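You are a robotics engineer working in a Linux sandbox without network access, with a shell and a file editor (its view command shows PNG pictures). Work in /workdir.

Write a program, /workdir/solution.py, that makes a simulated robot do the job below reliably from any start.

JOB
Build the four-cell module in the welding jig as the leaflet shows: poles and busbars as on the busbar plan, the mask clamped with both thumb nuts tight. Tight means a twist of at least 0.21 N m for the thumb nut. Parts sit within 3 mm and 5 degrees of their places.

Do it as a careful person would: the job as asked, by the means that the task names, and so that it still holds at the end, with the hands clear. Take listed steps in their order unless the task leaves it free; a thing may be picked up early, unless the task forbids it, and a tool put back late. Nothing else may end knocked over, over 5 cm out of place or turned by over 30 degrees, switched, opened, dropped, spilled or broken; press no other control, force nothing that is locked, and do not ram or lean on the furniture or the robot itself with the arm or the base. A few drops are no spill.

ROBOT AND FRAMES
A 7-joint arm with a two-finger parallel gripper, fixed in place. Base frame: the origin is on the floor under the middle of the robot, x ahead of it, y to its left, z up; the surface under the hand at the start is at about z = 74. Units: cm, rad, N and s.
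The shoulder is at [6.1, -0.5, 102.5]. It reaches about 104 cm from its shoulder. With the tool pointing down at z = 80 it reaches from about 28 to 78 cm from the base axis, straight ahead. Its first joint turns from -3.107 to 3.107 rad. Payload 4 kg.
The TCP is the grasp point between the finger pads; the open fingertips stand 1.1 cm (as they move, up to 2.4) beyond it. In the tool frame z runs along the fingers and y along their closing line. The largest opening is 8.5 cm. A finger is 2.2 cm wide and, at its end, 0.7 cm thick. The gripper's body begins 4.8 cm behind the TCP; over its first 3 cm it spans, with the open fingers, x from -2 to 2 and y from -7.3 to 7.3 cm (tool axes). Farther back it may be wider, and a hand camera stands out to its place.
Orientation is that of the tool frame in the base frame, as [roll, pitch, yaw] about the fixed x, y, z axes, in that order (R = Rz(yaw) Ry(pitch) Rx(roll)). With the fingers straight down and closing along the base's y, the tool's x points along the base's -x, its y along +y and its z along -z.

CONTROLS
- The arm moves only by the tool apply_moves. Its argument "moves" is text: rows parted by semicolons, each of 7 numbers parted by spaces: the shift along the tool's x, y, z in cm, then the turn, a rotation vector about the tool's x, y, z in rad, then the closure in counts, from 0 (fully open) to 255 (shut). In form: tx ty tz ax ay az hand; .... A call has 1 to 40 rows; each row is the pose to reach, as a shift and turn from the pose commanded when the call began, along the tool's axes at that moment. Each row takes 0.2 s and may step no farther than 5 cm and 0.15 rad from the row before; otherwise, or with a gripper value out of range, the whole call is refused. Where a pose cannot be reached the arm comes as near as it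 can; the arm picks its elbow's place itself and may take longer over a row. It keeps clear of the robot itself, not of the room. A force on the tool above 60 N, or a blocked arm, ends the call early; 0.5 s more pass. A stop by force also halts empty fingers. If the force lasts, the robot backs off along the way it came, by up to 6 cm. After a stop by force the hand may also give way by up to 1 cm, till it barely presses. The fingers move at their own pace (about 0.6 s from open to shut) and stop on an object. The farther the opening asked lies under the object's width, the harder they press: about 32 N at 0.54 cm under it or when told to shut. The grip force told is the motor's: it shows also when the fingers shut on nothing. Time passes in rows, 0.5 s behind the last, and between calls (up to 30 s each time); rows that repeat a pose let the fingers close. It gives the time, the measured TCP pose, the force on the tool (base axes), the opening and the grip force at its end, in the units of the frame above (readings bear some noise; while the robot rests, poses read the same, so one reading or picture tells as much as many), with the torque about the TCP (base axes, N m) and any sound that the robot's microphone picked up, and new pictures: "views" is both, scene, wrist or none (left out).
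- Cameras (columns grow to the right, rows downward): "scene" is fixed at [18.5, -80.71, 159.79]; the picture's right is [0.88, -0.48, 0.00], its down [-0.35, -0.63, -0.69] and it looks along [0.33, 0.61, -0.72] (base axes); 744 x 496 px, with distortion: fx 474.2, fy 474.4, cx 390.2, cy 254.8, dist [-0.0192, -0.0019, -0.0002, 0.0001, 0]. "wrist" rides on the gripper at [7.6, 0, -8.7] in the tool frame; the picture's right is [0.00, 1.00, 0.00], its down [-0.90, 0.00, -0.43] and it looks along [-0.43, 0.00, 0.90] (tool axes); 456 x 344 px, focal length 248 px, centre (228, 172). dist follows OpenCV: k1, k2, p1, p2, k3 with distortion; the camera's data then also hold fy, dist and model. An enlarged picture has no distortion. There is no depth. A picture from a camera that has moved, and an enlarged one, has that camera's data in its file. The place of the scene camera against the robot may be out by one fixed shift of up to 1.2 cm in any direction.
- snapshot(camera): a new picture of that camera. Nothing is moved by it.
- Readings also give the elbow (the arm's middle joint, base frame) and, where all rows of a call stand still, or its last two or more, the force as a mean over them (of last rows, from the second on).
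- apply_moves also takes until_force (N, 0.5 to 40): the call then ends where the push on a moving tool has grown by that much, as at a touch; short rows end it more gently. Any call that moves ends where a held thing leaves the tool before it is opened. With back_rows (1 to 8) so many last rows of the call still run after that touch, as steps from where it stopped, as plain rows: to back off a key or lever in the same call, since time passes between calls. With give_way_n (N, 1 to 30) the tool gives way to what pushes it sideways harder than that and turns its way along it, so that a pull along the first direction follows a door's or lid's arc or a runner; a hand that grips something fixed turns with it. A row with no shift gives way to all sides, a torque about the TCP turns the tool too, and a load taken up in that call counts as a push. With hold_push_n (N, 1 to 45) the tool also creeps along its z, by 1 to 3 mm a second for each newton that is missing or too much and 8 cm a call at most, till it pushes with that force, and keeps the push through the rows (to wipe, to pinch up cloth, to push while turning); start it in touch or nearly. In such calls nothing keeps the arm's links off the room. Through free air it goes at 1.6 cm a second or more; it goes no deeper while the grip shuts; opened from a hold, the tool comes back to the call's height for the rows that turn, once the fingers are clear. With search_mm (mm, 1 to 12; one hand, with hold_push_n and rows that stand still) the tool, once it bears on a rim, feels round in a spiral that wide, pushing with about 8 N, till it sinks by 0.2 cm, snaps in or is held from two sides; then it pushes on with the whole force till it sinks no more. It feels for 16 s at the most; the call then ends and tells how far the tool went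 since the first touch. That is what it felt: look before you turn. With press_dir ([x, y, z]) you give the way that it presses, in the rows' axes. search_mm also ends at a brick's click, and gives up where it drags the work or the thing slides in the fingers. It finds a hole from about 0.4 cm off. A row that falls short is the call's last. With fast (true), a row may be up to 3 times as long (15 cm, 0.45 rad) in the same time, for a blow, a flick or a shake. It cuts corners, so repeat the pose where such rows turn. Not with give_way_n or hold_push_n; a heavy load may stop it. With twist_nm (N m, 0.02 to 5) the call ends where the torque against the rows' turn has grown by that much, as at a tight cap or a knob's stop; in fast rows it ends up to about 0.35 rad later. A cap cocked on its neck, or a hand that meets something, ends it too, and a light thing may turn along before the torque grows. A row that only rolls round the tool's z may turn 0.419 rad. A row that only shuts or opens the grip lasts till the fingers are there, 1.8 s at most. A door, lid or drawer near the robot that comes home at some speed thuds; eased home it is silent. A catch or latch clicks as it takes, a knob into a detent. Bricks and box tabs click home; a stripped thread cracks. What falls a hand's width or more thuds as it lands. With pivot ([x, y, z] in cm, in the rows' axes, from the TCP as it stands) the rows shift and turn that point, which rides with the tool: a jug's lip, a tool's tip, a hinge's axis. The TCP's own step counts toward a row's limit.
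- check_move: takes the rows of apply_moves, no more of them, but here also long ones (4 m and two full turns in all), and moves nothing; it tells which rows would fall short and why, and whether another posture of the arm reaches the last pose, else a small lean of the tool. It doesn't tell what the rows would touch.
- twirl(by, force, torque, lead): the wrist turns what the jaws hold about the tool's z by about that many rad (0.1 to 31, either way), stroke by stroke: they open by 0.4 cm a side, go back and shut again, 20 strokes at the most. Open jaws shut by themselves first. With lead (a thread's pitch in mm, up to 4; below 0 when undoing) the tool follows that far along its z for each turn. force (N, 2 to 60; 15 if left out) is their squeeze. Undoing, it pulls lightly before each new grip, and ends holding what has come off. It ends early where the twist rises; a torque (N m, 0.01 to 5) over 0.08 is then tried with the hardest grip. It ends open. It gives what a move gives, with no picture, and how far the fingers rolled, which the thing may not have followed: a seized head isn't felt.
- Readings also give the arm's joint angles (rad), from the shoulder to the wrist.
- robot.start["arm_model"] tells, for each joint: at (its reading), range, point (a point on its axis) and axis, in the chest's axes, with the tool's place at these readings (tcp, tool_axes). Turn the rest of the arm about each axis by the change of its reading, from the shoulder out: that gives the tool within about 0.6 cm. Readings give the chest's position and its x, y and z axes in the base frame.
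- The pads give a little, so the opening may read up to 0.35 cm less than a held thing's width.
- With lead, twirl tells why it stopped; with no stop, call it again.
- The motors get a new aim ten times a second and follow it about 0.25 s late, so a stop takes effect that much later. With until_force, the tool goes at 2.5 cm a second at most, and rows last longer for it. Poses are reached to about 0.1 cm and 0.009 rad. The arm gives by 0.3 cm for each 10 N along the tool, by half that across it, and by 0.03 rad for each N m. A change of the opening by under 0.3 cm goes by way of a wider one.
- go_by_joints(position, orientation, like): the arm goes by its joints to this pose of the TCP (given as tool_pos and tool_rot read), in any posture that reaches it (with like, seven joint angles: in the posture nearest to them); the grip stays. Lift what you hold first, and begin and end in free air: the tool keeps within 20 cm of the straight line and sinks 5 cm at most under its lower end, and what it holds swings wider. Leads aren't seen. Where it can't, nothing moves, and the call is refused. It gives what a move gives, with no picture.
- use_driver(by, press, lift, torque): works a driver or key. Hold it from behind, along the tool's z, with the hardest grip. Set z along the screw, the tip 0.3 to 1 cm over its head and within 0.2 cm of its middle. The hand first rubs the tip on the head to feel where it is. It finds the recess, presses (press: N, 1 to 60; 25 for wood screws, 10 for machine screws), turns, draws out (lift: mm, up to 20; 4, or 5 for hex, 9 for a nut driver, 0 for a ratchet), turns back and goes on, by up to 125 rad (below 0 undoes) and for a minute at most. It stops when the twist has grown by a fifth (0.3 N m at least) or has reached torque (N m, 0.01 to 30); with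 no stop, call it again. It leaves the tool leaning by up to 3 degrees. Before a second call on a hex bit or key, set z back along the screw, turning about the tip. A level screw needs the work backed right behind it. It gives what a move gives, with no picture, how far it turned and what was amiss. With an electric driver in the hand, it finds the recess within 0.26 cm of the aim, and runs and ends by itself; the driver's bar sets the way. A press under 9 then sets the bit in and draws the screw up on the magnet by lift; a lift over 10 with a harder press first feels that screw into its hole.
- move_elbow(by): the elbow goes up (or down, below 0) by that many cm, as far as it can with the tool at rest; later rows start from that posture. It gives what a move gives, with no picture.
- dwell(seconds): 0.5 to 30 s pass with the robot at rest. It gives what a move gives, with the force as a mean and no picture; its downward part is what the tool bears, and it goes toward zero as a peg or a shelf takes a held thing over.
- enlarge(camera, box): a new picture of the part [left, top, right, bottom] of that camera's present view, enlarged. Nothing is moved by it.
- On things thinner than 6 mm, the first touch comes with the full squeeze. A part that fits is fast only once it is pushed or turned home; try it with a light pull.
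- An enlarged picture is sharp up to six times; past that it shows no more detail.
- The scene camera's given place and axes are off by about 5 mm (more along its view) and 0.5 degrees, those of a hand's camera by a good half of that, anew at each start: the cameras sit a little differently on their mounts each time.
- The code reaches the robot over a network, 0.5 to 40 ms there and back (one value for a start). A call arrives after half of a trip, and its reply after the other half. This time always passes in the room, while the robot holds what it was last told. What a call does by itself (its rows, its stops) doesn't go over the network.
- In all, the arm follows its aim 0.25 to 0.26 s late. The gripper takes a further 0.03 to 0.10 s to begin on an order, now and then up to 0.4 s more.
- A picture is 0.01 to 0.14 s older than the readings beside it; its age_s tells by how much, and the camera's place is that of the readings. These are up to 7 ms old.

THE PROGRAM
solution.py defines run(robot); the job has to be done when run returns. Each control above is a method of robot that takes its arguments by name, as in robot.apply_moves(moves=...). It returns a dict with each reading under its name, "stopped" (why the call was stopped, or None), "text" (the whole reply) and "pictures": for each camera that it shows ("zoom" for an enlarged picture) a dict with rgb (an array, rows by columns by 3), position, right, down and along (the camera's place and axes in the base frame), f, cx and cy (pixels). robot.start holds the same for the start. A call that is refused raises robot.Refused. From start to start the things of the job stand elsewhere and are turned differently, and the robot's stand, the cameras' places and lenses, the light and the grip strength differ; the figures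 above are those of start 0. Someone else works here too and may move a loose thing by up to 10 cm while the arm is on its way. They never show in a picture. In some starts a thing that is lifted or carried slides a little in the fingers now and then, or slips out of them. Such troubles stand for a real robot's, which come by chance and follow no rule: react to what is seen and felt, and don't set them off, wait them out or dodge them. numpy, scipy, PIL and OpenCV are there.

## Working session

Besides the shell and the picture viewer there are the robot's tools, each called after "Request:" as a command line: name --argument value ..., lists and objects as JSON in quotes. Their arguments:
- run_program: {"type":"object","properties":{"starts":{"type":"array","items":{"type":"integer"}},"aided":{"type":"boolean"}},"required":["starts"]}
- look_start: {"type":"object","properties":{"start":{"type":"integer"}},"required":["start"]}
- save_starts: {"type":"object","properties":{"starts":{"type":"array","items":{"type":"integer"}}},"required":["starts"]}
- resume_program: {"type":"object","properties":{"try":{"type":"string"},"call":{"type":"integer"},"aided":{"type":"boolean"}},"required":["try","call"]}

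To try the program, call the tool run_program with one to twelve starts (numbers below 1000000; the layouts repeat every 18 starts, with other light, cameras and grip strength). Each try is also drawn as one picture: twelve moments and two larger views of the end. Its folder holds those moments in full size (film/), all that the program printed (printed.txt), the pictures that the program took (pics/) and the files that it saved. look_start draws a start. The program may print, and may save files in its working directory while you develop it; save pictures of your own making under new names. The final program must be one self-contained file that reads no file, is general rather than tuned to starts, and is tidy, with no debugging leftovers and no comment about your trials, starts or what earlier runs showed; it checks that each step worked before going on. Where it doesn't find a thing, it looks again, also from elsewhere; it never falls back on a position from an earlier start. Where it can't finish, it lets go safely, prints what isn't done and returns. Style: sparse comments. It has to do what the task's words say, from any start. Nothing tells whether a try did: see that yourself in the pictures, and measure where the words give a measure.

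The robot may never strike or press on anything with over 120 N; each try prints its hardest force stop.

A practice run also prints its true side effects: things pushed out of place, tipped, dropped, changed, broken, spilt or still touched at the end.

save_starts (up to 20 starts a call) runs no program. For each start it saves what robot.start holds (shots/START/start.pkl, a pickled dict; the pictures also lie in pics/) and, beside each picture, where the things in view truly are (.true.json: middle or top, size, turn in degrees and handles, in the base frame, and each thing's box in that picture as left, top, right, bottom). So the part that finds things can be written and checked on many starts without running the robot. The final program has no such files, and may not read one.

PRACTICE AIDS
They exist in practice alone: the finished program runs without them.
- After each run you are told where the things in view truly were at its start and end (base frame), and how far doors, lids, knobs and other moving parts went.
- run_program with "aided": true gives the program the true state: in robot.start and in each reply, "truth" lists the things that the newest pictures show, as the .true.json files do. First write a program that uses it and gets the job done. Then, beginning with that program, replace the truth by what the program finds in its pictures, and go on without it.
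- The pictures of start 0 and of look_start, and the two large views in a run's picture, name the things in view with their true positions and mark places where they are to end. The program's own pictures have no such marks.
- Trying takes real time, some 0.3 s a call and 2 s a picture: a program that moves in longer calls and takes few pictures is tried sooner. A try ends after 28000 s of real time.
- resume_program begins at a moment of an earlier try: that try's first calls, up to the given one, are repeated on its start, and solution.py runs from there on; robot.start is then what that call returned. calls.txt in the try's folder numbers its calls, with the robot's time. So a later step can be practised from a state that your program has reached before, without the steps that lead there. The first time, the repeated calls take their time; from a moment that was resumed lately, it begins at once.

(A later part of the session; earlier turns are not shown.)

```bash
cd /workdir/dev; cat i_handle.py j_job.py x_dev.py
```

```text
# ---------------------------------------------------------------- picking up and setting down

SQUARE_HOLD = np.array([0.3, 0.03, 0.1, 0.004, 0.1, 0.004])
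SKEW_HOLD = np.array([0.4, 0.2, 0.4, 0.15, 0.15, 0.02])


class Handler(Planner):
    """Picks parts up and sets them down."""

    def approach(self, T):
        """Goes straight to a pose nearby if that way is free."""
        poses = dense([self.arm.aim, T])
        gaps = self.room(poses, self.arm.width, self.held)
        turn = abs(self.arm.spin(T) - self.arm.present_spin())
        if gap(poses[0], T)[0] < 20 and turn < 0.8 and gaps.min() > min(gaps[0], gaps[-1], 1) - 0.1:
            self.go([T], 2.5)
        else:
            self.travel(T)

    def expect(self, body, views):
        if not self.bench.confirm(body, views):
            raise Trouble("the %s is no longer where it was" % body.shape.name, body.middle)

    def look_from_afar(self, body, pick):
        """Makes sure from a safe height that the body and the tall things round it are still in their places."""
        arm = self.arm
        T = backed(body.T @ pick.grip.T, pick.run)
        far = [P for P in (backed(T, d) for d in (11, 8, 5, 2)) if arm.reaches(P) and self.way_up(P, MAX_OPENING)
               and self.room(P[None], MAX_OPENING)[0] > 1]
        self.travel(far[0] if far else self.way_up(T, pick.opening)[-1])
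        arm.rest()
        tall = [other for other in self.bench.loose if other is not body and other.shape in (CELL, PLATE)
                and np.linalg.norm(other.middle - body.middle) < 22 and not self.setbacks]
        views = [self.picture(body.middle, body.shape.radius + 1.5)]
        self.expect(body, views)
        whole = [self.picture()] if tall else []
        for other in tall:
            if self.bench.exposure(other, whole) > 0.7:
                self.expect(other, whole)
        return views

    def close_on(self, body, pick, views):
        """Looks once more from close by, puts the fingers round the body and shuts them."""
        arm = self.arm
        arm.set_opening(pick.opening)
        self.approach(backed(body.T @ pick.grip.T, pick.run))
        arm.rest()
        close = [self.picture(body.middle, body.shape.radius + 0.5)]
        self.expect(body, close)
        self.bench.confirm(body, close + views)
        T = body.T @ pick.grip.T
        if gap(arm.aim, T)[1] > 0.2:
            raise Trouble("the %s lies otherwise than it seemed" % body.shape.name)
        self.go([backed(T, pick.run - 0.3), T], 0.5, until_force=8)
        if gap(arm.aim, T)[0] > 0.45:
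            self.go([backed(arm.aim, pick.run)], 1.0)
            raise Trouble("the fingers met something beside the %s" % body.shape.name, body.middle)
        arm.set_opening(0)
        if arm.width > pick.grip.width + 0.3:
            arm.rest(1.0)
        width = arm.width
        if abs(width - pick.grip.width) > 0.45:
            arm.set_opening(pick.opening)
            self.go([backed(arm.aim, pick.run)], 1.0)
            raise Trouble("the grip on the %s is %.1f cm wide" % (body.shape.name, width), body.middle)

    def take(self, body, seats):
        """Grips the body and lifts it. Returns where it is to go and whether that is its seat."""
        arm = self.arm
        views = self.look_from_afar(body, self.plan(body, seats)[0])
        pick, goal, final = self.plan(body, seats)
        self.close_on(body, pick, views)
        self.bench.loose.remove(body)
        self.held = Body(body.shape, inv(pick.grip.T), True)
        self.held.anchor, self.held.width, self.held.reading = self.held.T, pick.grip.width, arm.width
        if not self.go([shifted(arm.aim, 2.6 * EZ)], 0.5, until_force=20):
            self.bench.loose.append(self.let_go())
            raise Trouble("the %s does not come free" % body.shape.name, body.middle)
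        return goal, final

    def measure_hold(self, anew=False):
        """Finds the part's pose between the fingers; anew, it also allows for its having slid."""
        held, arm = self.held, self.arm
        arm.rest()
        self.check_hold()
        radius = min(held.shape.radius, 9) + (1.5 if anew else 0.6)
        view = self.picture(apply(arm.aim @ held.T, held.shape.middle), radius)
        square = np.abs(held.T[1, :3]).max() > 0.998 or held.shape is NUT
        slack, scene = SQUARE_HOLD if square else SKEW_HOLD, self.bench.scene()
        before = held.T
        fit([held], [view], scene, (0.5, 0.25, 0.1), slack, [held.anchor])
        if anew or held.score < 0.6:
            for T in slid_poses(held.shape, before, view, square):
                other = Body(held.shape, T, True)
                fit([other], [view], scene, (0.4, 0.2, 0.1), slack * [1, 1, 3, 1, 1, 1])
                if other.score > held.score + 0.06:
                    held.T, held.anchor, held.score = other.T, other.T, other.score
        if held.score < 0.4:
            held.T = before
            arm.rest()
            self.check_hold()
            raise Trouble("the %s is not seen in the fingers" % held.shape.name, arm.aim[:3, 3])
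        return view

    def let_go(self, run=4.0):
        """Opens the fingers and backs away from the part, which is returned as it then stands."""
        arm, held = self.arm, self.held
        body = Body(held.shape, arm.measured() @ held.T)
        poses = np.array([backed(arm.aim, d) for d in (0.3, 1, 2, 3)])
        openings = [min(held.width + spare, MAX_OPENING) for spare in (1.6, 1.1, 0.7)]
        self.held = None
        arm.set_opening(max(openings, key=lambda opening: round(min(self.room(poses, opening).min(), 0.2), 2)))
        if run:
            self.go([backed(arm.aim, run)], 0.8)
        return body

    def set_down(self, place):
        """Lowers the held part till it, or else a fingertip, touches the table."""
        held, ground = self.held, self.bench.ground
        self.travel(shifted(place, 4 * EZ) @ inv(held.T))
        try:
            self.measure_hold(True)
        except Trouble:
            if self.held is None:
                raise
        T = place @ inv(held.T)
        if not self.arm.reaches(T) or lean(T) > MAX_LEAN + 0.2:
            T = self.arm.aim
        T = shifted(T, (ground - min(lowest(held.shape, T @ held.T), lowest(hand_shape(held.width, True), T))) * EZ)
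        if self.go([shifted(T, 2 * EZ), shifted(T, 0.6 * EZ)], 0.5, until_force=8):
            self.go([shifted(T, -0.6 * EZ)], 0.12, until_force=3)
        body = self.let_go(5)
        body.T = shifted(body.T, (ground - lowest(body.shape, body.T)) * EZ)
        self.bench.loose.append(body)

    def put_aside(self):
        """Leaves the held part on a bare place of the table."""
        held = self.held
        body, grip = Body(held.shape, self.arm.aim @ held.T), Grip(inv(held.T), held.width)
        spots = self.free_spots(body)
        for rest in self.rests(held.shape):
            if lean(pose(rotation=rest) @ grip.T) < MAX_LEAN:
                place = self.resting_place(body, grip, rest, spots)
                if place is not None:
                    return self.set_down(place)
        if not spots:
            raise Trouble("there is no place to put the %s down" % held.shape.name)
        T = self.arm.with_spin(spots[0], -EZ, 0)
        self.set_down(shifted(T @ held.T, (T[2, 3] - min(lowest(held.shape, T @ held.T), T[2, 3] - 2.5)) * EZ))


# ---------------------------------------------------------------- the job

# Heights above its seat at which a part enters something narrow.
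GATES = {PLATE: (WALL_TOP,), SEPARATOR: (WALL_TOP,), CELL: (STACK_TOP, 9.8, WALL_TOP), COVER: (1.0, 0.4),
         LINK: (0.6,), RED_BAR: (0.6,), BLACK_BAR: (0.6,), MASK: (2.1, 0.45), NUT: (0.5,)}
NUDGES = [(0, 0), (0, 0), (0, 1), (0, -1), (1, 0), (-1, 0), (0, 2), (0, -2)]
QUARTER = rot(PI / 2 * EZ)
MASK_SEAT = BOSS_TOP + 0.15
PITCH, THREAD_START = 0.125, 0.95
SNUG, TIGHT = 0.07, 0.32
PATIENCE = 8

# The module in the order of the leaflet, in the jig's frame: x to the back, y to the left.
STEPS = (
    [(PLATE, pose([0, y, 0], QUARTER)) for y in PLATE_SEATS]
    + [(SEPARATOR, pose([0, y, 0], QUARTER)) for y in SLOT_SEATS]
    + [(CELL, pose([0, y, 0], QUARTER.T if k % 2 else QUARTER)) for k, y in enumerate(CELL_SEATS)]
    + [(COVER, pose([0, 0, STACK_TOP], QUARTER))]
    + [(LINK, pose([x * POLE_ROW, y, BOSS_TOP], QUARTER)) for x, y in zip((1, -1, 1), SLOT_SEATS)]
    + [(shape, pose([-POLE_ROW, y, BOSS_TOP], QUARTER)) for shape, y in ((RED_BAR, 5.92), (BLACK_BAR, -5.92))]
    + [(MASK, pose([0, 0, MASK_SEAT], QUARTER))]
    + [(NUT, pose([0, y, MASK_SEAT + 1.9])) for y in POST_SEATS]
)


class Builder(Handler):
    """Fits the parts one after the other."""

    clamped = False

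    def seats(self, shape, seat):
        """The poses that count as the seat."""
        seat = self.bench.jig.T @ seat
        if shape is NUT:
            return [seat @ pose(rotation=rot(angle * EZ)) for angle in np.arange(0, 2 * PI, PI / 6)]
        return [seat] if shape is CELL else [seat, seat @ HALF_TURN]

    def sits(self, body, seats):
        apart = body.middle - apply(seats[0], body.shape.middle)
        if body.shape is NUT:
            return np.linalg.norm(apart[:2]) < 0.3 and -0.4 < apart[2] < THREAD_START + 0.25 and body.T[2, 2] > 0.98
        return np.linalg.norm(apart) < 0.28 and min(gap(body.T, seat)[1] for seat in seats) < 0.07

    def choose(self, shape, seats):
        """The part of this shape to be fitted next: one that is in the way, or else the handiest."""
        bench = self.bench
        if not any(body.shape is shape for body in bench.loose):
            self.search_table([shape], True)
        bodies = [body for body in bench.loose if body.shape is shape]
        bodies.sort(key=lambda body: np.linalg.norm(body.middle - self.arm.shoulder) - 50 * body.T[2, 2]
                    - 200 * (clearance(shape, body.T, [bench.jig])[0] < 1))
        for body in bodies[:-1]:
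            try:
                self.plan(body, seats)
                return body
            except Trouble:
                pass
        if not bodies:
            raise Trouble("no %s is in sight" % shape.name)
        return bodies[-1]

    def fetch(self, shape, seats):
        """Ends with such a part in the grip that it is fitted in; returns its seat."""
        body = self.choose(shape, seats)
        for _ in range(5):
            goal, final = self.take(body, seats)
            if final:
                return goal
            self.set_down(goal)
            body = self.bench.loose[-1]
        raise Trouble("the %s could not be set upright" % shape.name, body.middle)

    def height(self, seat):
        return (self.arm.measured() @ self.held.T)[2, 3] - seat[2, 3]

    def line_up(self, goal):
        """Brings the held part to a pose close by, checking in pictures."""
        corners = np.array([self.held.shape.low, self.held.shape.high * [1, 1, 0]])
        T = goal @ inv(self.held.T)
        for _ in range(2):
            self.go([T], 0.8)
            view = self.measure_hold()
            if np.abs(apply(view.tool @ self.held.T, corners) - apply(goal, corners))[:, :2].max() < 0.09:
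                break
            T = goal @ inv(self.held.T) @ blend(np.eye(4), inv(view.tool) @ self.arm.aim, 0.4)
        else:
            self.go([T], 0.8)

    def hover(self, seat):
        """Carries the part to just above its seat."""
        held = self.held
        self.travel(shifted(seat, (GATES[held.shape][0] + 3.5) * EZ) @ inv(held.T))
        self.measure_hold(True)
        T = seat @ inv(held.T)
        if not self.arm.allows(T) or self.room(T[None], held.width)[0] < -0.35 or lean(T) > 0.1 and held.shape is NUT:
            raise Trouble("the %s sits askew in the fingers" % held.shape.name)

    def lower(self, seat, firmness):
        """Lowers the part, slowly where it is narrow, till something bears it."""
        for gate in GATES[self.held.shape] + (0,):
            for level, speed, force in ((gate + 0.35, 0.5, 9), (gate - 0.45, 0.12, 5)):
                drop = self.height(seat) - level
                if drop > 0.2 and not self.go([shifted(self.arm.aim, -drop * EZ)], speed, until_force=force * firmness):
                    return

    def give_way(self):
        """Moves with a push from the side, if there is one."""
        push = self.arm.rest() * [1, 1, 0]
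        if np.linalg.norm(push) < 1.2:
            return False
        give = 0.015 + 0.0003 * np.sum(self.held.T[:3, 3] ** 2)
        self.go([shifted(self.arm.aim, 0.3 * EZ + unit(push) * min(give * np.linalg.norm(push), 0.2))], 0.3)
        return True

    def insert(self, seat):
        shape = self.held.shape
        level = GATES[shape][0] + 0.4
        for attempt, nudge in enumerate(NUDGES):
            self.line_up(shifted(seat, np.r_[0.12 * np.array(nudge), level]))
            for _ in range(4):
                self.lower(seat, 1 + 0.15 * attempt)
                if self.height(seat) > 0.15:
                    self.measure_hold()
                level = self.height(seat) + 0.5
                if level < 0.7:
                    return
                if not self.give_way():
                    break
            self.go([shifted(self.arm.aim, (level - self.height(seat)) * EZ)], 0.5)
        self.go([shifted(self.arm.aim, (GATES[shape][0] + 1 - level) * EZ)], 0.6)
        raise Trouble("the %s does not go in" % shape.name, seat[:3, 3])

    def inspect(self, body, seat):
        """Checks in a picture that the part which was let go sits in its seat."""
        self.arm.rest()
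        view = self.picture(apply(body.T, [0, 0, body.shape.high[2] - 1]), min(body.shape.radius, 9) + 0.6)
        seated = Body(body.shape, seat)
        fit([body], [view], self.bench.scene(), (0.4, 0.2, 0.1), np.array([0.2, 0.2, 0.2, 0.05, 0.05, 0.05]))
        fit([seated], [view], self.bench.scene(), (0.25, 0.15, 0.1), np.array([0.05, 0.05, 0.02, 0.01, 0.01, 0.02]))
        likely = [other for other in (body, seated) if other.score > max(0.4, body.score - 0.12)]
        if not any(self.sits(other, [seat]) for other in likely):
            self.bench.loose.append(body)
            raise Trouble("the %s is not seen in its seat" % body.shape.name, body.middle)

    def reach_for(self, nut):
        """Puts the open fingers round a nut that is on its stud."""
        arm = self.arm
        position = nut.middle - NUT.middle + fitting_grips(NUT)[0].T[:3, 3]
        T = pose(position, axes(-EZ, arm.aim[:3, 1]))
        if gap(arm.aim, T)[0] < 0.25 and arm.width > 3.5:
            return
        arm.set_opening(4.4)
        if np.linalg.norm((arm.aim[:3, 3] - position)[:2]) > 0.6:
            self.go([backed(arm.aim, 3)], 0.8)
            T = arm.with_spin(position, -EZ, 0)
            self.travel(backed(T, 3))
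        if not self.go([T], 0.5, until_force=8) and gap(arm.aim, T)[0] > 0.4:
            self.go([backed(arm.aim, 3)], 1.0)
            raise Trouble("the fingers met something beside the thumb nut", nut.middle)

    def nut_gap(self, nut, seat):
        """Measures how far the nut between the open fingers stands above the mask."""
        self.arm.rest()
        view = self.picture(nut.middle, 2.8)
        tries = [Body(NUT, pose([*seat[:2, 3], nut.middle[2] - NUT.middle[2] - drop])) for drop in (0, 0.3, 0.6, -0.3)]
        for body in tries:
            fit([body], [view], self.bench.scene(nut), (0.3, 0.15, 0.1), np.array([0.03, 0.03, 0.5, 0.02, 0.02, 1e-3]))
        best = max(tries, key=lambda body: body.score)
        if best.score < 0.45 or not self.sits(best, [seat]):
            self.go([backed(self.arm.aim, 4)], 0.8)
            raise Trouble("the thumb nut is not seen on its stud", nut.middle)
        nut.T, nut.score = pose([*seat[:2, 3], best.T[2, 3]]), best.score
        return nut.T[2, 3] - seat[2, 3]

    def run_down(self, nut, seat):
        """Screws the nut down till it is just short of the mask, which one nut alone would tip."""
        height = start = self.nut_gap(nut, seat)
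        for count in range(7):
            if height < 0.34:
                return
            if count >= 2 and height > start - 0.15:
                break
            self.reach_for(nut)
            turn, snug = self.arm.twirl(min((height - 0.22) / PITCH * 2 * PI, 15.7), SNUG, PITCH)
            nut.T[2, 3] -= turn / (2 * PI) * PITCH / 2
            height = self.nut_gap(nut, seat)
            if snug and height < 0.5:
                return
            if snug:
                self.arm.twirl(-3, TIGHT, PITCH)
        self.go([backed(self.arm.aim, 4)], 0.8)
        nut.caught = height < THREAD_START - 0.25
        raise Trouble("the thumb nut does not run down its stud", nut.middle)

    def tighten(self, torque):
        """Turns the nut between the fingers till the torque is met; returns how far that was."""
        total = 0
        for _ in range(4):
            turn, met = self.arm.twirl(15.7, torque, PITCH)
            total += turn
            if met:
                return total
        self.go([backed(self.arm.aim, 4)], 0.8)
        raise Trouble("a thumb nut does not get tight")

    def clamp(self):
        """Brings the mask down level, then tightens the nuts by turns till neither gives any more."""
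        nuts = self.bench.mounted[-2:]
        self.reach_for(nuts[1])
        turn = self.tighten(SNUG) - self.arm.twirl(-4, TIGHT, PITCH)[0]
        nuts[1].T[2, 3] -= turn / (2 * PI) * PITCH
        for count, nut in enumerate(nuts * 4):
            self.reach_for(nut)
            turn = self.tighten(TIGHT)
            nut.T[2, 3] -= turn / (2 * PI) * PITCH
            self.clamped = count >= 2 and turn < 0.25
            if self.clamped:
                break
        self.go([backed(self.arm.aim, 3)], 0.8)
        if not self.clamped:
            raise Trouble("the thumb nuts keep giving")

    def mount(self, shape, seat):
        """Returns the part once it sits in its seat."""
        bench, seats = self.bench, self.seats(shape, seat)
        there = [body for body in bench.loose if body.shape is shape and self.sits(body, seats)]
        if there and getattr(there[0], "caught", True):
            body = there[0]
            if shape is NUT:
                self.reach_for(body)
        else:
            seat = self.fetch(shape, seats)
            self.hover(seat)
            self.insert(shifted(seat, THREAD_START * EZ * (shape is NUT)))
            body = self.let_go(0 if shape is NUT else 4)
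            if shape is not NUT:
                self.inspect(body, seat)
                body.T = seat
            bench.loose.append(body)
        if shape is NUT:
            self.run_down(body, seats[0])
        bench.loose.remove(body)
        return body

    def recover(self, trouble):
        if self.held is not None:
            self.put_aside()
        if trouble.place is not None:
            self.look_again(trouble.place)
            if self.bench.lacking(STOCK) and self.setbacks == 1:
                self.search_table(STOCK)

    def build(self):
        mounted, surveyed, trouble = self.bench.mounted, False, None
        while not self.clamped and self.setbacks < PATIENCE:
            try:
                if trouble is not None:
                    self.recover(trouble)
                if not surveyed:
                    self.take_stock()
                    surveyed = True
                elif len(mounted) < len(STEPS):
                    mounted.append(self.mount(*STEPS[len(mounted)]))
                else:
                    self.clamp()
                self.setbacks, trouble = 0, None
            except Trouble as setback:
                print("Setback: %s." % setback)
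                self.setbacks, trouble = self.setbacks + 1, setback

    def withdraw(self):
        """Puts down whatever is held and takes the hand clear."""
        for _ in range(3):
            try:
                if self.held is not None:
                    self.put_aside()
                up = self.way_up(self.arm.aim, self.arm.width) or [self.arm.aim]
                self.go(up + [backed(up[-1], 5)] * self.arm.reaches(backed(up[-1], 5)))
                return
            except Trouble as setback:
                print("Setback: %s." % setback)


def run(robot):
    builder = Builder(robot)
    builder.build()
    builder.withdraw()
    if builder.clamped:
        print("The module is built and both thumb nuts are tight.")
    else:
        left = collections.Counter(shape.name for shape, _ in STEPS[len(builder.bench.mounted):])
        print("Not done:", ", ".join(["fitting %d x %s" % (count, name) for name, count in left.items()]
                                     + ["tightening the thumb nuts"]))


# ================= development tracing (not part of the final program)
import time as _time, pickle as _pickle, traceback as _tb
np.set_printoptions(suppress=True, precision=2, linewidth=200)
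_log = open("trace.txt", "w")
_st = dict(n=0, pic=0, depth=0, t=0.0)
def LOG(*a):
    print("%6.1f #%d" % (_st["t"], _st["n"]), " " * _st["depth"], *a, file=_log, flush=True)
def _p(T):
    return "%s r%s" % (T[:3, 3], np.round(np.degrees(rotvec(T[:3, :3])), 1))
_init = Arm.__init__
def _ai(s, robot):
    _st["start"] = dict(arm_model=robot.start["arm_model"], f=robot.start["pictures"]["wrist"]["f"]); _init(s, robot)
Arm.__init__ = _ai
_send = Arm.send
def _as(s, poses, grips=None, **o):
    r = _send(s, poses, grips, **o)
    if not r and not s.reply["stopped"]:
        LOG("SHORT", len(poses), _p(poses[-1]), "got", _p(s.measured()), s.reply["joint angles"], " | ".join(l for l in s.reply["text"].split("\n") if not l.startswith(("t:", "tool_", "ft_", "moment", "width", "grasp_f", "joint an", "chest"))))
    return r
Arm.send = _as
class _Robot:
    def __init__(s, r): s.r, s.start, s.Refused = r, r.start, r.Refused
    def __getattr__(s, name):
        def call(**k):
            _st["n"] += 1
            r = getattr(s.r, name)(**k)
            _st["t"] = r.get("t", _st["t"])
            if name in ("snapshot", "enlarge"):
                _st["pic"] += 1
            else:
                opts = {a: b for a, b in k.items() if a != "moves"}
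                if r.get("stopped") or "heard" in r["text"] or "reach" in r["text"] or name not in ("apply_moves", "dwell") or (opts and name != "dwell" and np.linalg.norm(r.get("ft_force", 0)) > 7):
                    txt = r["text"] if name not in ("apply_moves", "dwell") or (r.get("stopped") and not opts) or "reach" in r["text"] or "heard" in r["text"] else (r["stopped"] or "")[:90]
                    txt = " | ".join(l for l in txt.split("\n") if not l.startswith(("t:", "tool_", "ft_", "moment", "width", "grasp_f", "joint an", "elbow", "chest")))
                    LOG(name, opts, np.array(r.get("tool_pos", 0)), "F", np.array(r.get("ft_force", 0)), "w", r.get("width"), txt)
            return r
        return call
_views = []
def _wrap(cls, name, after=None, quiet=False):
    old = getattr(cls, name)
    def new(self, *a, **k):
        if not quiet: LOG(name, *[x.shape.name + _p(x.T) if isinstance(x, Body) else x.name if isinstance(x, Shape) else "" for x in a])
        _st["depth"] += not quiet
        t = _time.process_time()
        try:
            r = old(self, *a, **k)
        except Trouble as e:
            if not getattr(e, "seen", 0): LOG("TROUBLE", name, e); e.seen = 1
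            raise
        finally:
            _st["depth"] -= not quiet
        if after: after(self, r, *a)
        if quiet and _time.process_time() - t > 4: LOG(name, "cpu %.0f" % (_time.process_time() - t))
        return r
    setattr(cls, name, new)
def _b(b): return (b.shape.name, b.T.copy(), b.held, b.score, getattr(b, "width", 0))
def _state(m):
    B = m.bench
    return dict(fix=View.fix, gain=View.gain, border=B.border, fixtures=[_b(b) for b in B.fixtures], loose=[_b(b) for b in B.loose],
                mounted=[_b(b) for b in B.mounted], held=m.held and _b(m.held), aim=m.arm.aim, grip=m.arm.grip)
def _keep(m, v, *a):
    c = v.reported
    _views.append(dict(n=_st["n"], pic=dict(rgb=cv2.imencode(".png", v.rgb)[1].tobytes(), f=v.f, cx=v.centre[0] + .5, cy=v.centre[1] + .5, position=c[:3, 3], along=c[:3, 2], down=c[:3, 1]), width=v.opening, state=_state(m)))
_states = {}
def _mark(m, *a): _states[_st["n"]] = _state(m)
_wrap(Mover, "picture", _keep, True)
def _stock(m, r):
    LOG("fix", _p(View.fix), "ground", m.bench.ground)
    for b in m.bench.scene(): LOG("  ", b.shape.name, _p(b.T), "%.2f" % b.score)
_wrap(Mover, "take_stock", _stock)
_wrap(Bench, "find_parts", None, True)
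_seek = seek
def seek(shape, count, views, places, *a):
    t = _time.process_time(); r = _seek(shape, count, views, places, *a)
    if _st["n"] > 50 or len(r) < count: LOG("seek", shape.name, count, len(places), "tumbled" * bool(a[3:4] and a[3]), [_p(b.T) + " %.2f" % b.score for b in r], "cpu %.0f" % (_time.process_time() - t))
    return r
_wrap(Planner, "plan", lambda m, r, body, *a: LOG("plan final", r[2], "open %.1f/%.1f run %.1f lean %.2f/%.2f spin %.2f merit %.2f" % (r[0].opening, r[0].grip.width, r[0].run, lean(body.T @ r[0].grip.T), lean(r[1] @ r[0].grip.T), m.arm.spin(body.T @ r[0].grip.T), r[0].merit), "to", _p(r[1])), True)
_wrap(Bench, "confirm", lambda m, r, body, *a: LOG("confirm", body.shape.name, r, _p(body.T), "%.2f" % body.score), True)
def _hold(m, v, *a):
    P = inv(m.bench.jig.T) @ v.tool @ m.held.T
    LOG("hold", m.held.T[:3, 3], "pitch %.1f" % np.degrees(np.arctan2(m.held.T[0, 2], -m.held.T[2, 2])), "%.2f" % m.held.score, "jig", P[:3, 3], "up", np.degrees(P[:2, 2]), "yaw %.1f" % np.degrees(np.arctan2(P[1, 0], P[0, 0])), "w", m.arm.width, "F", m.arm.force)
_wrap(Handler, "measure_hold", _hold, True)
for _n in ("take", "set_down", "put_aside"): _wrap(Handler, _n, _mark)
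for _n in ("look_again", "search_table"): _wrap(Mover, _n, _mark)
_wrap(Handler, "let_go", lambda m, b, *a: LOG("left at", _p(inv(m.bench.jig.T) @ b.T)), True)
_wrap(Builder, "nut_gap", lambda m, r, nut, seat: LOG("nut gap %.2f score %.2f" % (r, nut.score), "tool", (inv(seat) @ m.arm.measured())[:3, 3]), True)
_wrap(Builder, "give_way", lambda m, r: LOG("give way", r), True)
for _n in ("hover", "insert", "run_down", "clamp", "reach_for"): _wrap(Builder, _n, _mark)
_wrap(Builder, "lower", lambda m, r, seat, *a: LOG("lowered to %.2f" % m.height(seat)), True)
_insp = Builder.inspect
def _i(m, b, seats):
    try: return _insp(m, b, seats)
    finally: LOG("inspect", b.shape.name, _p(inv(seats) @ b.T), "%.2f ev %.0f" % (b.score, getattr(b, "evidence", 0)))
Builder.inspect = _i
_wrap(Builder, "inspect", None, True)
_wrap(Builder, "recover", None)
_mount = Builder.mount
def _f(m, *a):
    _mark(m); LOG("STEP", len(m.bench.mounted), a[0].name)
    try: return _mount(m, *a)
    except Trouble as e:
        if not getattr(e, "seen", 0): LOG("TROUBLE mount", e); e.seen = 1
        raise
Builder.mount = _f
_run = run
def run(robot):
    t = _time.time()
    try:
        _run(_Robot(robot))
    except Exception:
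        LOG(_tb.format_exc()); print(_tb.format_exc()[-300:])
    finally:
        LOG("END real %.0f cpu %.0f" % (_time.time() - t, _time.process_time()))
        _pickle.dump(dict(views=_views, states=_states, start=_st.get("start")), open("trace.pkl", "wb"))
```

```bash
cd /workdir/dev; cat tools.py resume.py plan_all.py t.sh v.py make.sh ed.py
```

```text
import sys,pickle,importlib.util,glob
import numpy as np,cv2
np.set_printoptions(suppress=True,precision=3,linewidth=170)
src=''.join(open(f).read() for f in sorted(glob.glob('/workdir/dev/[a-w]_*.py')))
open('/tmp/lib_all.py','w').write(src)
sys.path.insert(0,'/tmp')
from lib_all import *
import lib_all
def load(f,tag=None):
    return [View(d['pic'],d['width']) for d in pickle.load(open(f,'rb')) if tag is None or d['tag']==tag]
def ortho(v,c,w,h,res=0.03,u=-EY,up=EX,grid=1.0):
    # picture: right=u, up=up, centred at c
    a=(np.arange(int(w/res))+.5)*res-w/2; b=h/2-(np.arange(int(h/res))+.5)*res
    P=np.array(c,float)+a[None,:,None]*u+b[:,None,None]*up
    px,_=v.project(P); im=sample(v.rgb,px).copy(); im[~v.inside(px,0)]=0
    if grid:
        for k in np.arange(-int(w/2/grid),int(w/2/grid)+1):
            x=int((k*grid+w/2)/res); cv2.line(im,(x,0),(x,8 if k%5 else 16),(255,255,0),1)
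        for k in np.arange(-int(h/2/grid),int(h/2/grid)+1):
            y=int((h/2-k*grid)/res); cv2.line(im,(0,y),(8 if k%5 else 16,y),(255,255,0),1)
    return im
def show(ims,cols=3,f='/tmp/a.png',sc=1):
    ims=[cv2.resize(i,None,fx=sc,fy=sc,interpolation=cv2.INTER_AREA if sc<1 else cv2.INTER_CUBIC) if sc!=1 else i for i in ims]
    w=max(i.shape[1] for i in ims);h=max(i.shape[0] for i in ims)
    M=np.zeros((h*(-(-len(ims)//cols)),w*cols,3),np.uint8)
    for k,i in enumerate(ims): M[k//cols*h:k//cols*h+i.shape[0],k%cols*w:k%cols*w+i.shape[1]]=i
    cv2.imwrite(f,M[...,::-1])
def draw(v,bodies,scene=(),sc=2,crop=None):
    im=cv2.resize(v.rgb,None,fx=sc,fy=sc,interpolation=cv2.INTER_CUBIC)
    for b in bodies:
        e=Edges(b,v,list(scene)+[x for x in bodies if x not in scene],0.12)
        if not e.count: continue
        _,m,l=e.misses(0.06)
        for p,n,k in zip(e.pixels,e.normal,l):
            t=np.array([n[1],-n[0]])*1.5; c=(p+.5)*sc-.5
            cv2.line(im,tuple(((c-t)*16).astype(int)),tuple(((c+t)*16).astype(int)),(0,255,0) if k>.4 else (255,0,255),1,cv2.LINE_AA,4)
    return im
def fit_dims(make,P,free,body,views,scene=(),reaches=(0.4,0.25,0.15,0.1,0.1),slack=LEVEL,others=(),calibrate=False):
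    P=dict(P); anchor=body.T.copy()
    for reach in reaches:
        body.shape=make(**P)
        if calibrate: fit([body]+list(others),views,scene,(reach,),slack,calibrate=True)
        E=[e for e in (Edges(body,v,scene,reach) for v in views) if e.count]
        D=[]
        for e in E:
            T=body.seen_from(e.view); base=outline(body.shape,T,e.view.eye)[0]
            D.append(np.stack([(outline(make(**{**P,k:P[k]+1e-5}),T,e.view.eye)[0]-base)[e.index]/1e-5 for k in free],2) if len(E)<4 else None) if len(E)<4 else None
        if len(E)>=4:
            sh=[make(**{**P,k:P[k]+1e-5}) for k in free]; D=[]
            for e in E:
                T=body.seen_from(e.view); base=outline(body.shape,T,e.view.eye)[0]
                D.append(np.stack([(outline(s,T,e.view.eye)[0]-base)[e.index]/1e-5 for s in sh],2))
        for tol in reach*np.array([.7,.45,.3,.25,.25]):
            st=np.r_[slack**-2.,np.full(len(free),4.)]; H=np.diag(st); g=st*np.r_[offset(body.T,anchor,body.shape.middle),np.zeros(len(free))]
            ms=[]
            for e,d in zip(E,D):
                w,m,l=e.misses(tol); pull=e.pull(w); T=body.seen_from(e.view)
                fr=e.view.tool[:3,:3] if body.held else np.eye(3)
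                J=np.hstack([pull@fr,np.cross(w-apply(T,body.shape.middle),pull)@fr,np.einsum('ni,nik->nk',pull@T[:3,:3],d)])
                W=e.weight*l**2/(.06**2+e.scale**2); H+=J.T@(J*W[:,None]); g+=J.T@(W*m); ms+=list(m[l>.3])
            s=-np.linalg.solve(H,g)
            body.T=shifted(turned(body.T,s[3:6],body.middle),s[:3])
            for k,x in zip(free,s[6:]): P[k]+=x
            for e,d in zip(E,D): e.points=e.points+d@s[6:]
    body.shape=make(**P); sd=np.sqrt(np.diag(np.linalg.inv(H)))[6:]
    print(', '.join(f'{k}={P[k]:.3f}({x:.3f})' for k,x in zip(free,sd)),'| rms %.3f n %d/%d'%(np.sqrt(np.mean(np.square(ms))),len(ms),sum(e.count for e in E)),body.T[:3,3],np.degrees(rotvec(body.T[:3,:3])))
    return P
ALL={s.name:s for s in (TABLE,WALL,JIG,RACK,TRAY,LEAFLET,PLAN,CELL,PLATE,SEPARATOR,COVER,MASK,NUT,LINK,RED_BAR,BLACK_BAR)}
ALL.update({'flat cell':CELL,'insulating cover':COVER,'welding mask':MASK})
Z=lambda d:rot(np.radians(d)*EZ)
def world(k):
    View.fix,View.gain,border,L=pickle.load(open(f'/workdir/dev/world{k}.pkl','rb'))
    B=Bench(); B.border=border; B.fixtures=[]
    for n,T,s in L:
        b=Body(ALL[n],T); b.score=s; (B.loose if b.shape in STOCK else B.fixtures).append(b)
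    B.table,B.jig,B.tray,B.rack=B.fixtures[:4]
    return B
def around(vs,p,r=9,n=6,px=200):
    out=[]
    for v in vs:
        u,d=v.project(np.array(p,float))
        if v.inside(u,0):
            h=r/d*v.f; M=np.array([[px/2/h,0,px/2-u[0]*px/2/h],[0,px/2/h,px/2-u[1]*px/2/h]]); out.append(cv2.warpAffine(v.rgb,M,(px,px),flags=cv2.INTER_CUBIC))
    return (out+[np.zeros((px,px,3),np.uint8)]*n)[:n]
def mkbody(t):
    b=Body(ALL[t[0]],t[1].copy(),t[2]); b.score=t[3]; b.width=t[4]; return b
def mkbench(s):
    View.fix,View.gain=s['fix'],s['gain']
    B=Bench(); B.border=s['border']; B.fixtures,B.loose,B.mounted=([mkbody(t) for t in s[k]] for k in ('fixtures','loose','mounted'))
    if len(B.fixtures)>3: B.table,B.jig,B.tray,B.rack=B.fixtures[:4]
    return B,(s['held'] and mkbody(s['held']))
_tr={}
def trace(run):
    if run not in _tr: _tr[run]=pickle.load(open(glob.glob(f'/workdir/runs/{run}')[0]+'/trace.pkl','rb'))
    return _tr[run]
def tv(run,n):
    """view, bench, held at call n"""
    d=[v for v in trace(run)['views'] if v['n']>=n][0]
    pic=dict(d['pic']); pic['rgb']=cv2.imdecode(np.frombuffer(pic['rgb'],np.uint8),1)
    return (View(pic,d['width']),)+mkbench(d['state'])
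def over(run,n,sc=1.3,plain=False):
    v,B,h=tv(run,n); bs=[b for b in B.scene() if b.shape is not TABLE]+([h] if h else [])
    im=draw(v,[] if plain else bs,bs,sc); cv2.putText(im,str(n),(3,15),0,.5,(255,255,0),1); return im
def topmap(B,extra=(),sc=4.2):
    im=np.full((int(85*sc),int(130*sc),3),255,np.uint8)
    px=lambda p:np.round(np.stack([(65-p[...,1])*sc,(100-p[...,0])*sc],-1)*16).astype(np.int32)
    cv2.polylines(im,[px(B.border)],True,(0,150,0),1,cv2.LINE_AA,4)
    for r in (72,):
        cv2.polylines(im,[px(np.array([[6.1,-.5,0]+r*heading(a) for a in np.linspace(-1.2,1.2,50)]))],False,(255,0,0),1,cv2.LINE_AA,4)
    C={CELL:(0,0,255),PLATE:(0,0,0),COVER:(255,120,0),NUT:(200,160,0),MASK:(150,0,150),RED_BAR:(255,0,0)}
    for b in B.scene()[1:]+list(extra):
        for k in b.shape.blocks:
            P=apply(b.T,k[:3]+k[3:6]*np.array(list(itertools.product((1,-1),repeat=3))))
            cv2.polylines(im,[cv2.convexHull(px(P))],True,C.get(b.shape,(130,130,130)),1,cv2.LINE_AA,4)
    return im
class _R: pass
def mk(run,n):
    t=trace(run); r=_R(); am=t['start']['arm_model']
    r.start={'arm_model':am,'chest position':[0,0,102.48],'tool_pos':[45,0,110],'tool_rot':[PI,0,PI],'width':8.5,'joint angles':am['at']}
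    S={v['n']:v['state'] for v in t['views']}; S.update(t['states']); k=max(k for k in S if k<=n)
    m=Builder(r); m.bench,m.held=mkbench(S[k]); m.arm.aim=S[k]['aim']; return m
def P_(T): return "%s r%s" % (T[:3, 3].round(2), np.round(np.degrees(rotvec(T[:3, :3])), 1))
"""resume.py RUN_K CALL 'code using m' : dev build that goes on from a moment of an earlier try"""
import sys,pickle,base64,zlib,subprocess,numpy as np
run,call,code=sys.argv[1].replace('_','_start'),int(sys.argv[2]),sys.argv[3]
t=pickle.load(open(f'/workdir/runs/{run}/trace.pkl','rb'))
S={v['n']:v['state'] for v in t['views']}; S.update(t['states'])
n=max(k for k in S if k<=call); print('state of call',n)
st=t.get('start') or pickle.load(open('/workdir/shots/%d/start.pkl'%(int(run.split('start')[1])%18),'rb'))
start=dict(arm_model=st['arm_model'],f=st['f'] if 'f' in st else st['pictures']['wrist']['f'])
blob=base64.b64encode(zlib.compress(pickle.dumps((S[n],start,call)))).decode()
open('/tmp/x_res.py','w').write('''
import base64 as _b64, zlib as _zl
_S,_START,_CALL=_pickle.loads(_zl.decompress(_b64.b64decode("%s")))
_ALL={s.name:s for s in (TABLE,WALL,JIG,RACK,TRAY,LEAFLET,PLAN,CELL,PLATE,SEPARATOR,COVER,MASK,NUT,LINK,RED_BAR,BLACK_BAR)}
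def _mk(t):
    b=Body(_ALL[t[0]],t[1].copy(),t[2]); b.score=t[3]; b.width=t[4]; b.reading=t[4]; b.anchor=b.T.copy(); return b
def _run(robot):
    robot.start={**robot.start,"arm_model":_START["arm_model"],"pictures":{"wrist":dict(rgb=np.zeros((344,456,3),np.uint8),f=_START["f"])}}
    _st["n"]=_CALL
    m=Builder(robot); B=m.bench; View.fix,View.gain=_S["fix"],_S["gain"]; B.border=_S["border"]
    B.fixtures,B.loose,B.mounted=([_mk(t) for t in _S[k]] for k in ("fixtures","loose","mounted"))
    B.table,B.jig,B.tray,B.rack=B.fixtures[:4]
    m.held=_S["held"] and _mk(_S["held"]); m.arm.grip=_S["grip"]
    m.take_stock=lambda: None
    exec(%r,{**globals(),"m":m,"B":B,"arm":m.arm})
'''%(blob,code))
subprocess.run(['./make.sh','x_dev.py','/tmp/x_res.py'])
import sys,time; sys.path.insert(0,'/workdir/dev')
from tools import *
class R: pass
for k in map(int,sys.argv[1:]):
    r=R(); r.start=pickle.load(open(f'/workdir/shots/{k}/start.pkl','rb'))
    m=Builder(r); B=m.bench=world(k); B.tray.T[2,3]=B.rack.T[2,3]=B.ground+.8
    for sh,p in zip((LINK,LINK,LINK,RED_BAR,BLACK_BAR),PEDESTALS): B.loose.append(Body(sh,B.tray.T@pose([*p,1],QUARTER)))
    for sh,seat in STEPS:
        seats=m.seats(sh,seat); t=time.time(); b=m.choose(sh,seats); line=''
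        try:
            for i in range(5):
                p,g,f=m.plan(b,seats); T=b.T@p.grip.T
                if not f or p.merit<1.2 or line: line+=' | %s %s open %.1f/%.1f lean %.2f/%.2f skew %.2f merit %.2f'%(b.middle.round(0),f,p.opening,p.grip.width,lean(T),lean(g@p.grip.T),np.arccos(np.abs(p.grip.T[:3,1]).max()),p.merit)
                b.T=g
                if f: break
        except Trouble as e: line+=' FAIL %s %s'%(b.middle,e); b.T=seats[0]
        B.loose.remove(b); B.mounted.append(b)
        if line: print(k,sh.name,line,'%.1fs'%(time.time()-t),flush=True)
#!/bin/bash
# t.sh run_start 'from' 'to' [maxlines]
sed -n "/$2/,/$3/p" /workdir/runs/${1/_/_start}/trace.txt | sed 's/mean force: [^|]*| //; s/: the force on the tool.*//; s/apply_moves {.until_force.: /uf /; s/  */ /g; s/\[ /[/g; s/ \]/]/g; s/plan final/plan/' | uniq -f2 | cut -c1-${W:-170} | head -${4:-60}
import sys; sys.path.insert(0,'/workdir/dev')
from tools import *
a=sys.argv[1:]; sc=1.2; cols=3; plain=False; ims=[]
for x in a:
    if x.startswith('s='): sc=float(x[2:])
    elif x.startswith('c='): cols=int(x[2:])
    elif x=='p': plain=not plain
    elif '_' in x: run=x.replace('_','_start')
    else: ims.append(over(run,int(x),sc,plain))
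show(ims,min(cols,len(ims)))
#!/bin/sh
cd /workdir/dev; cat [a-w]_*.py "$@" > ../solution.py; python -m py_compile ../solution.py; wc -l ../solution.py
def sub(f,a,b,n=1):
    f='/workdir/dev/'+f; s=open(f).read(); assert a in s,(f,a); open(f,'w').write(s.replace(a,b) if n==0 else s.replace(a,b,n))
```

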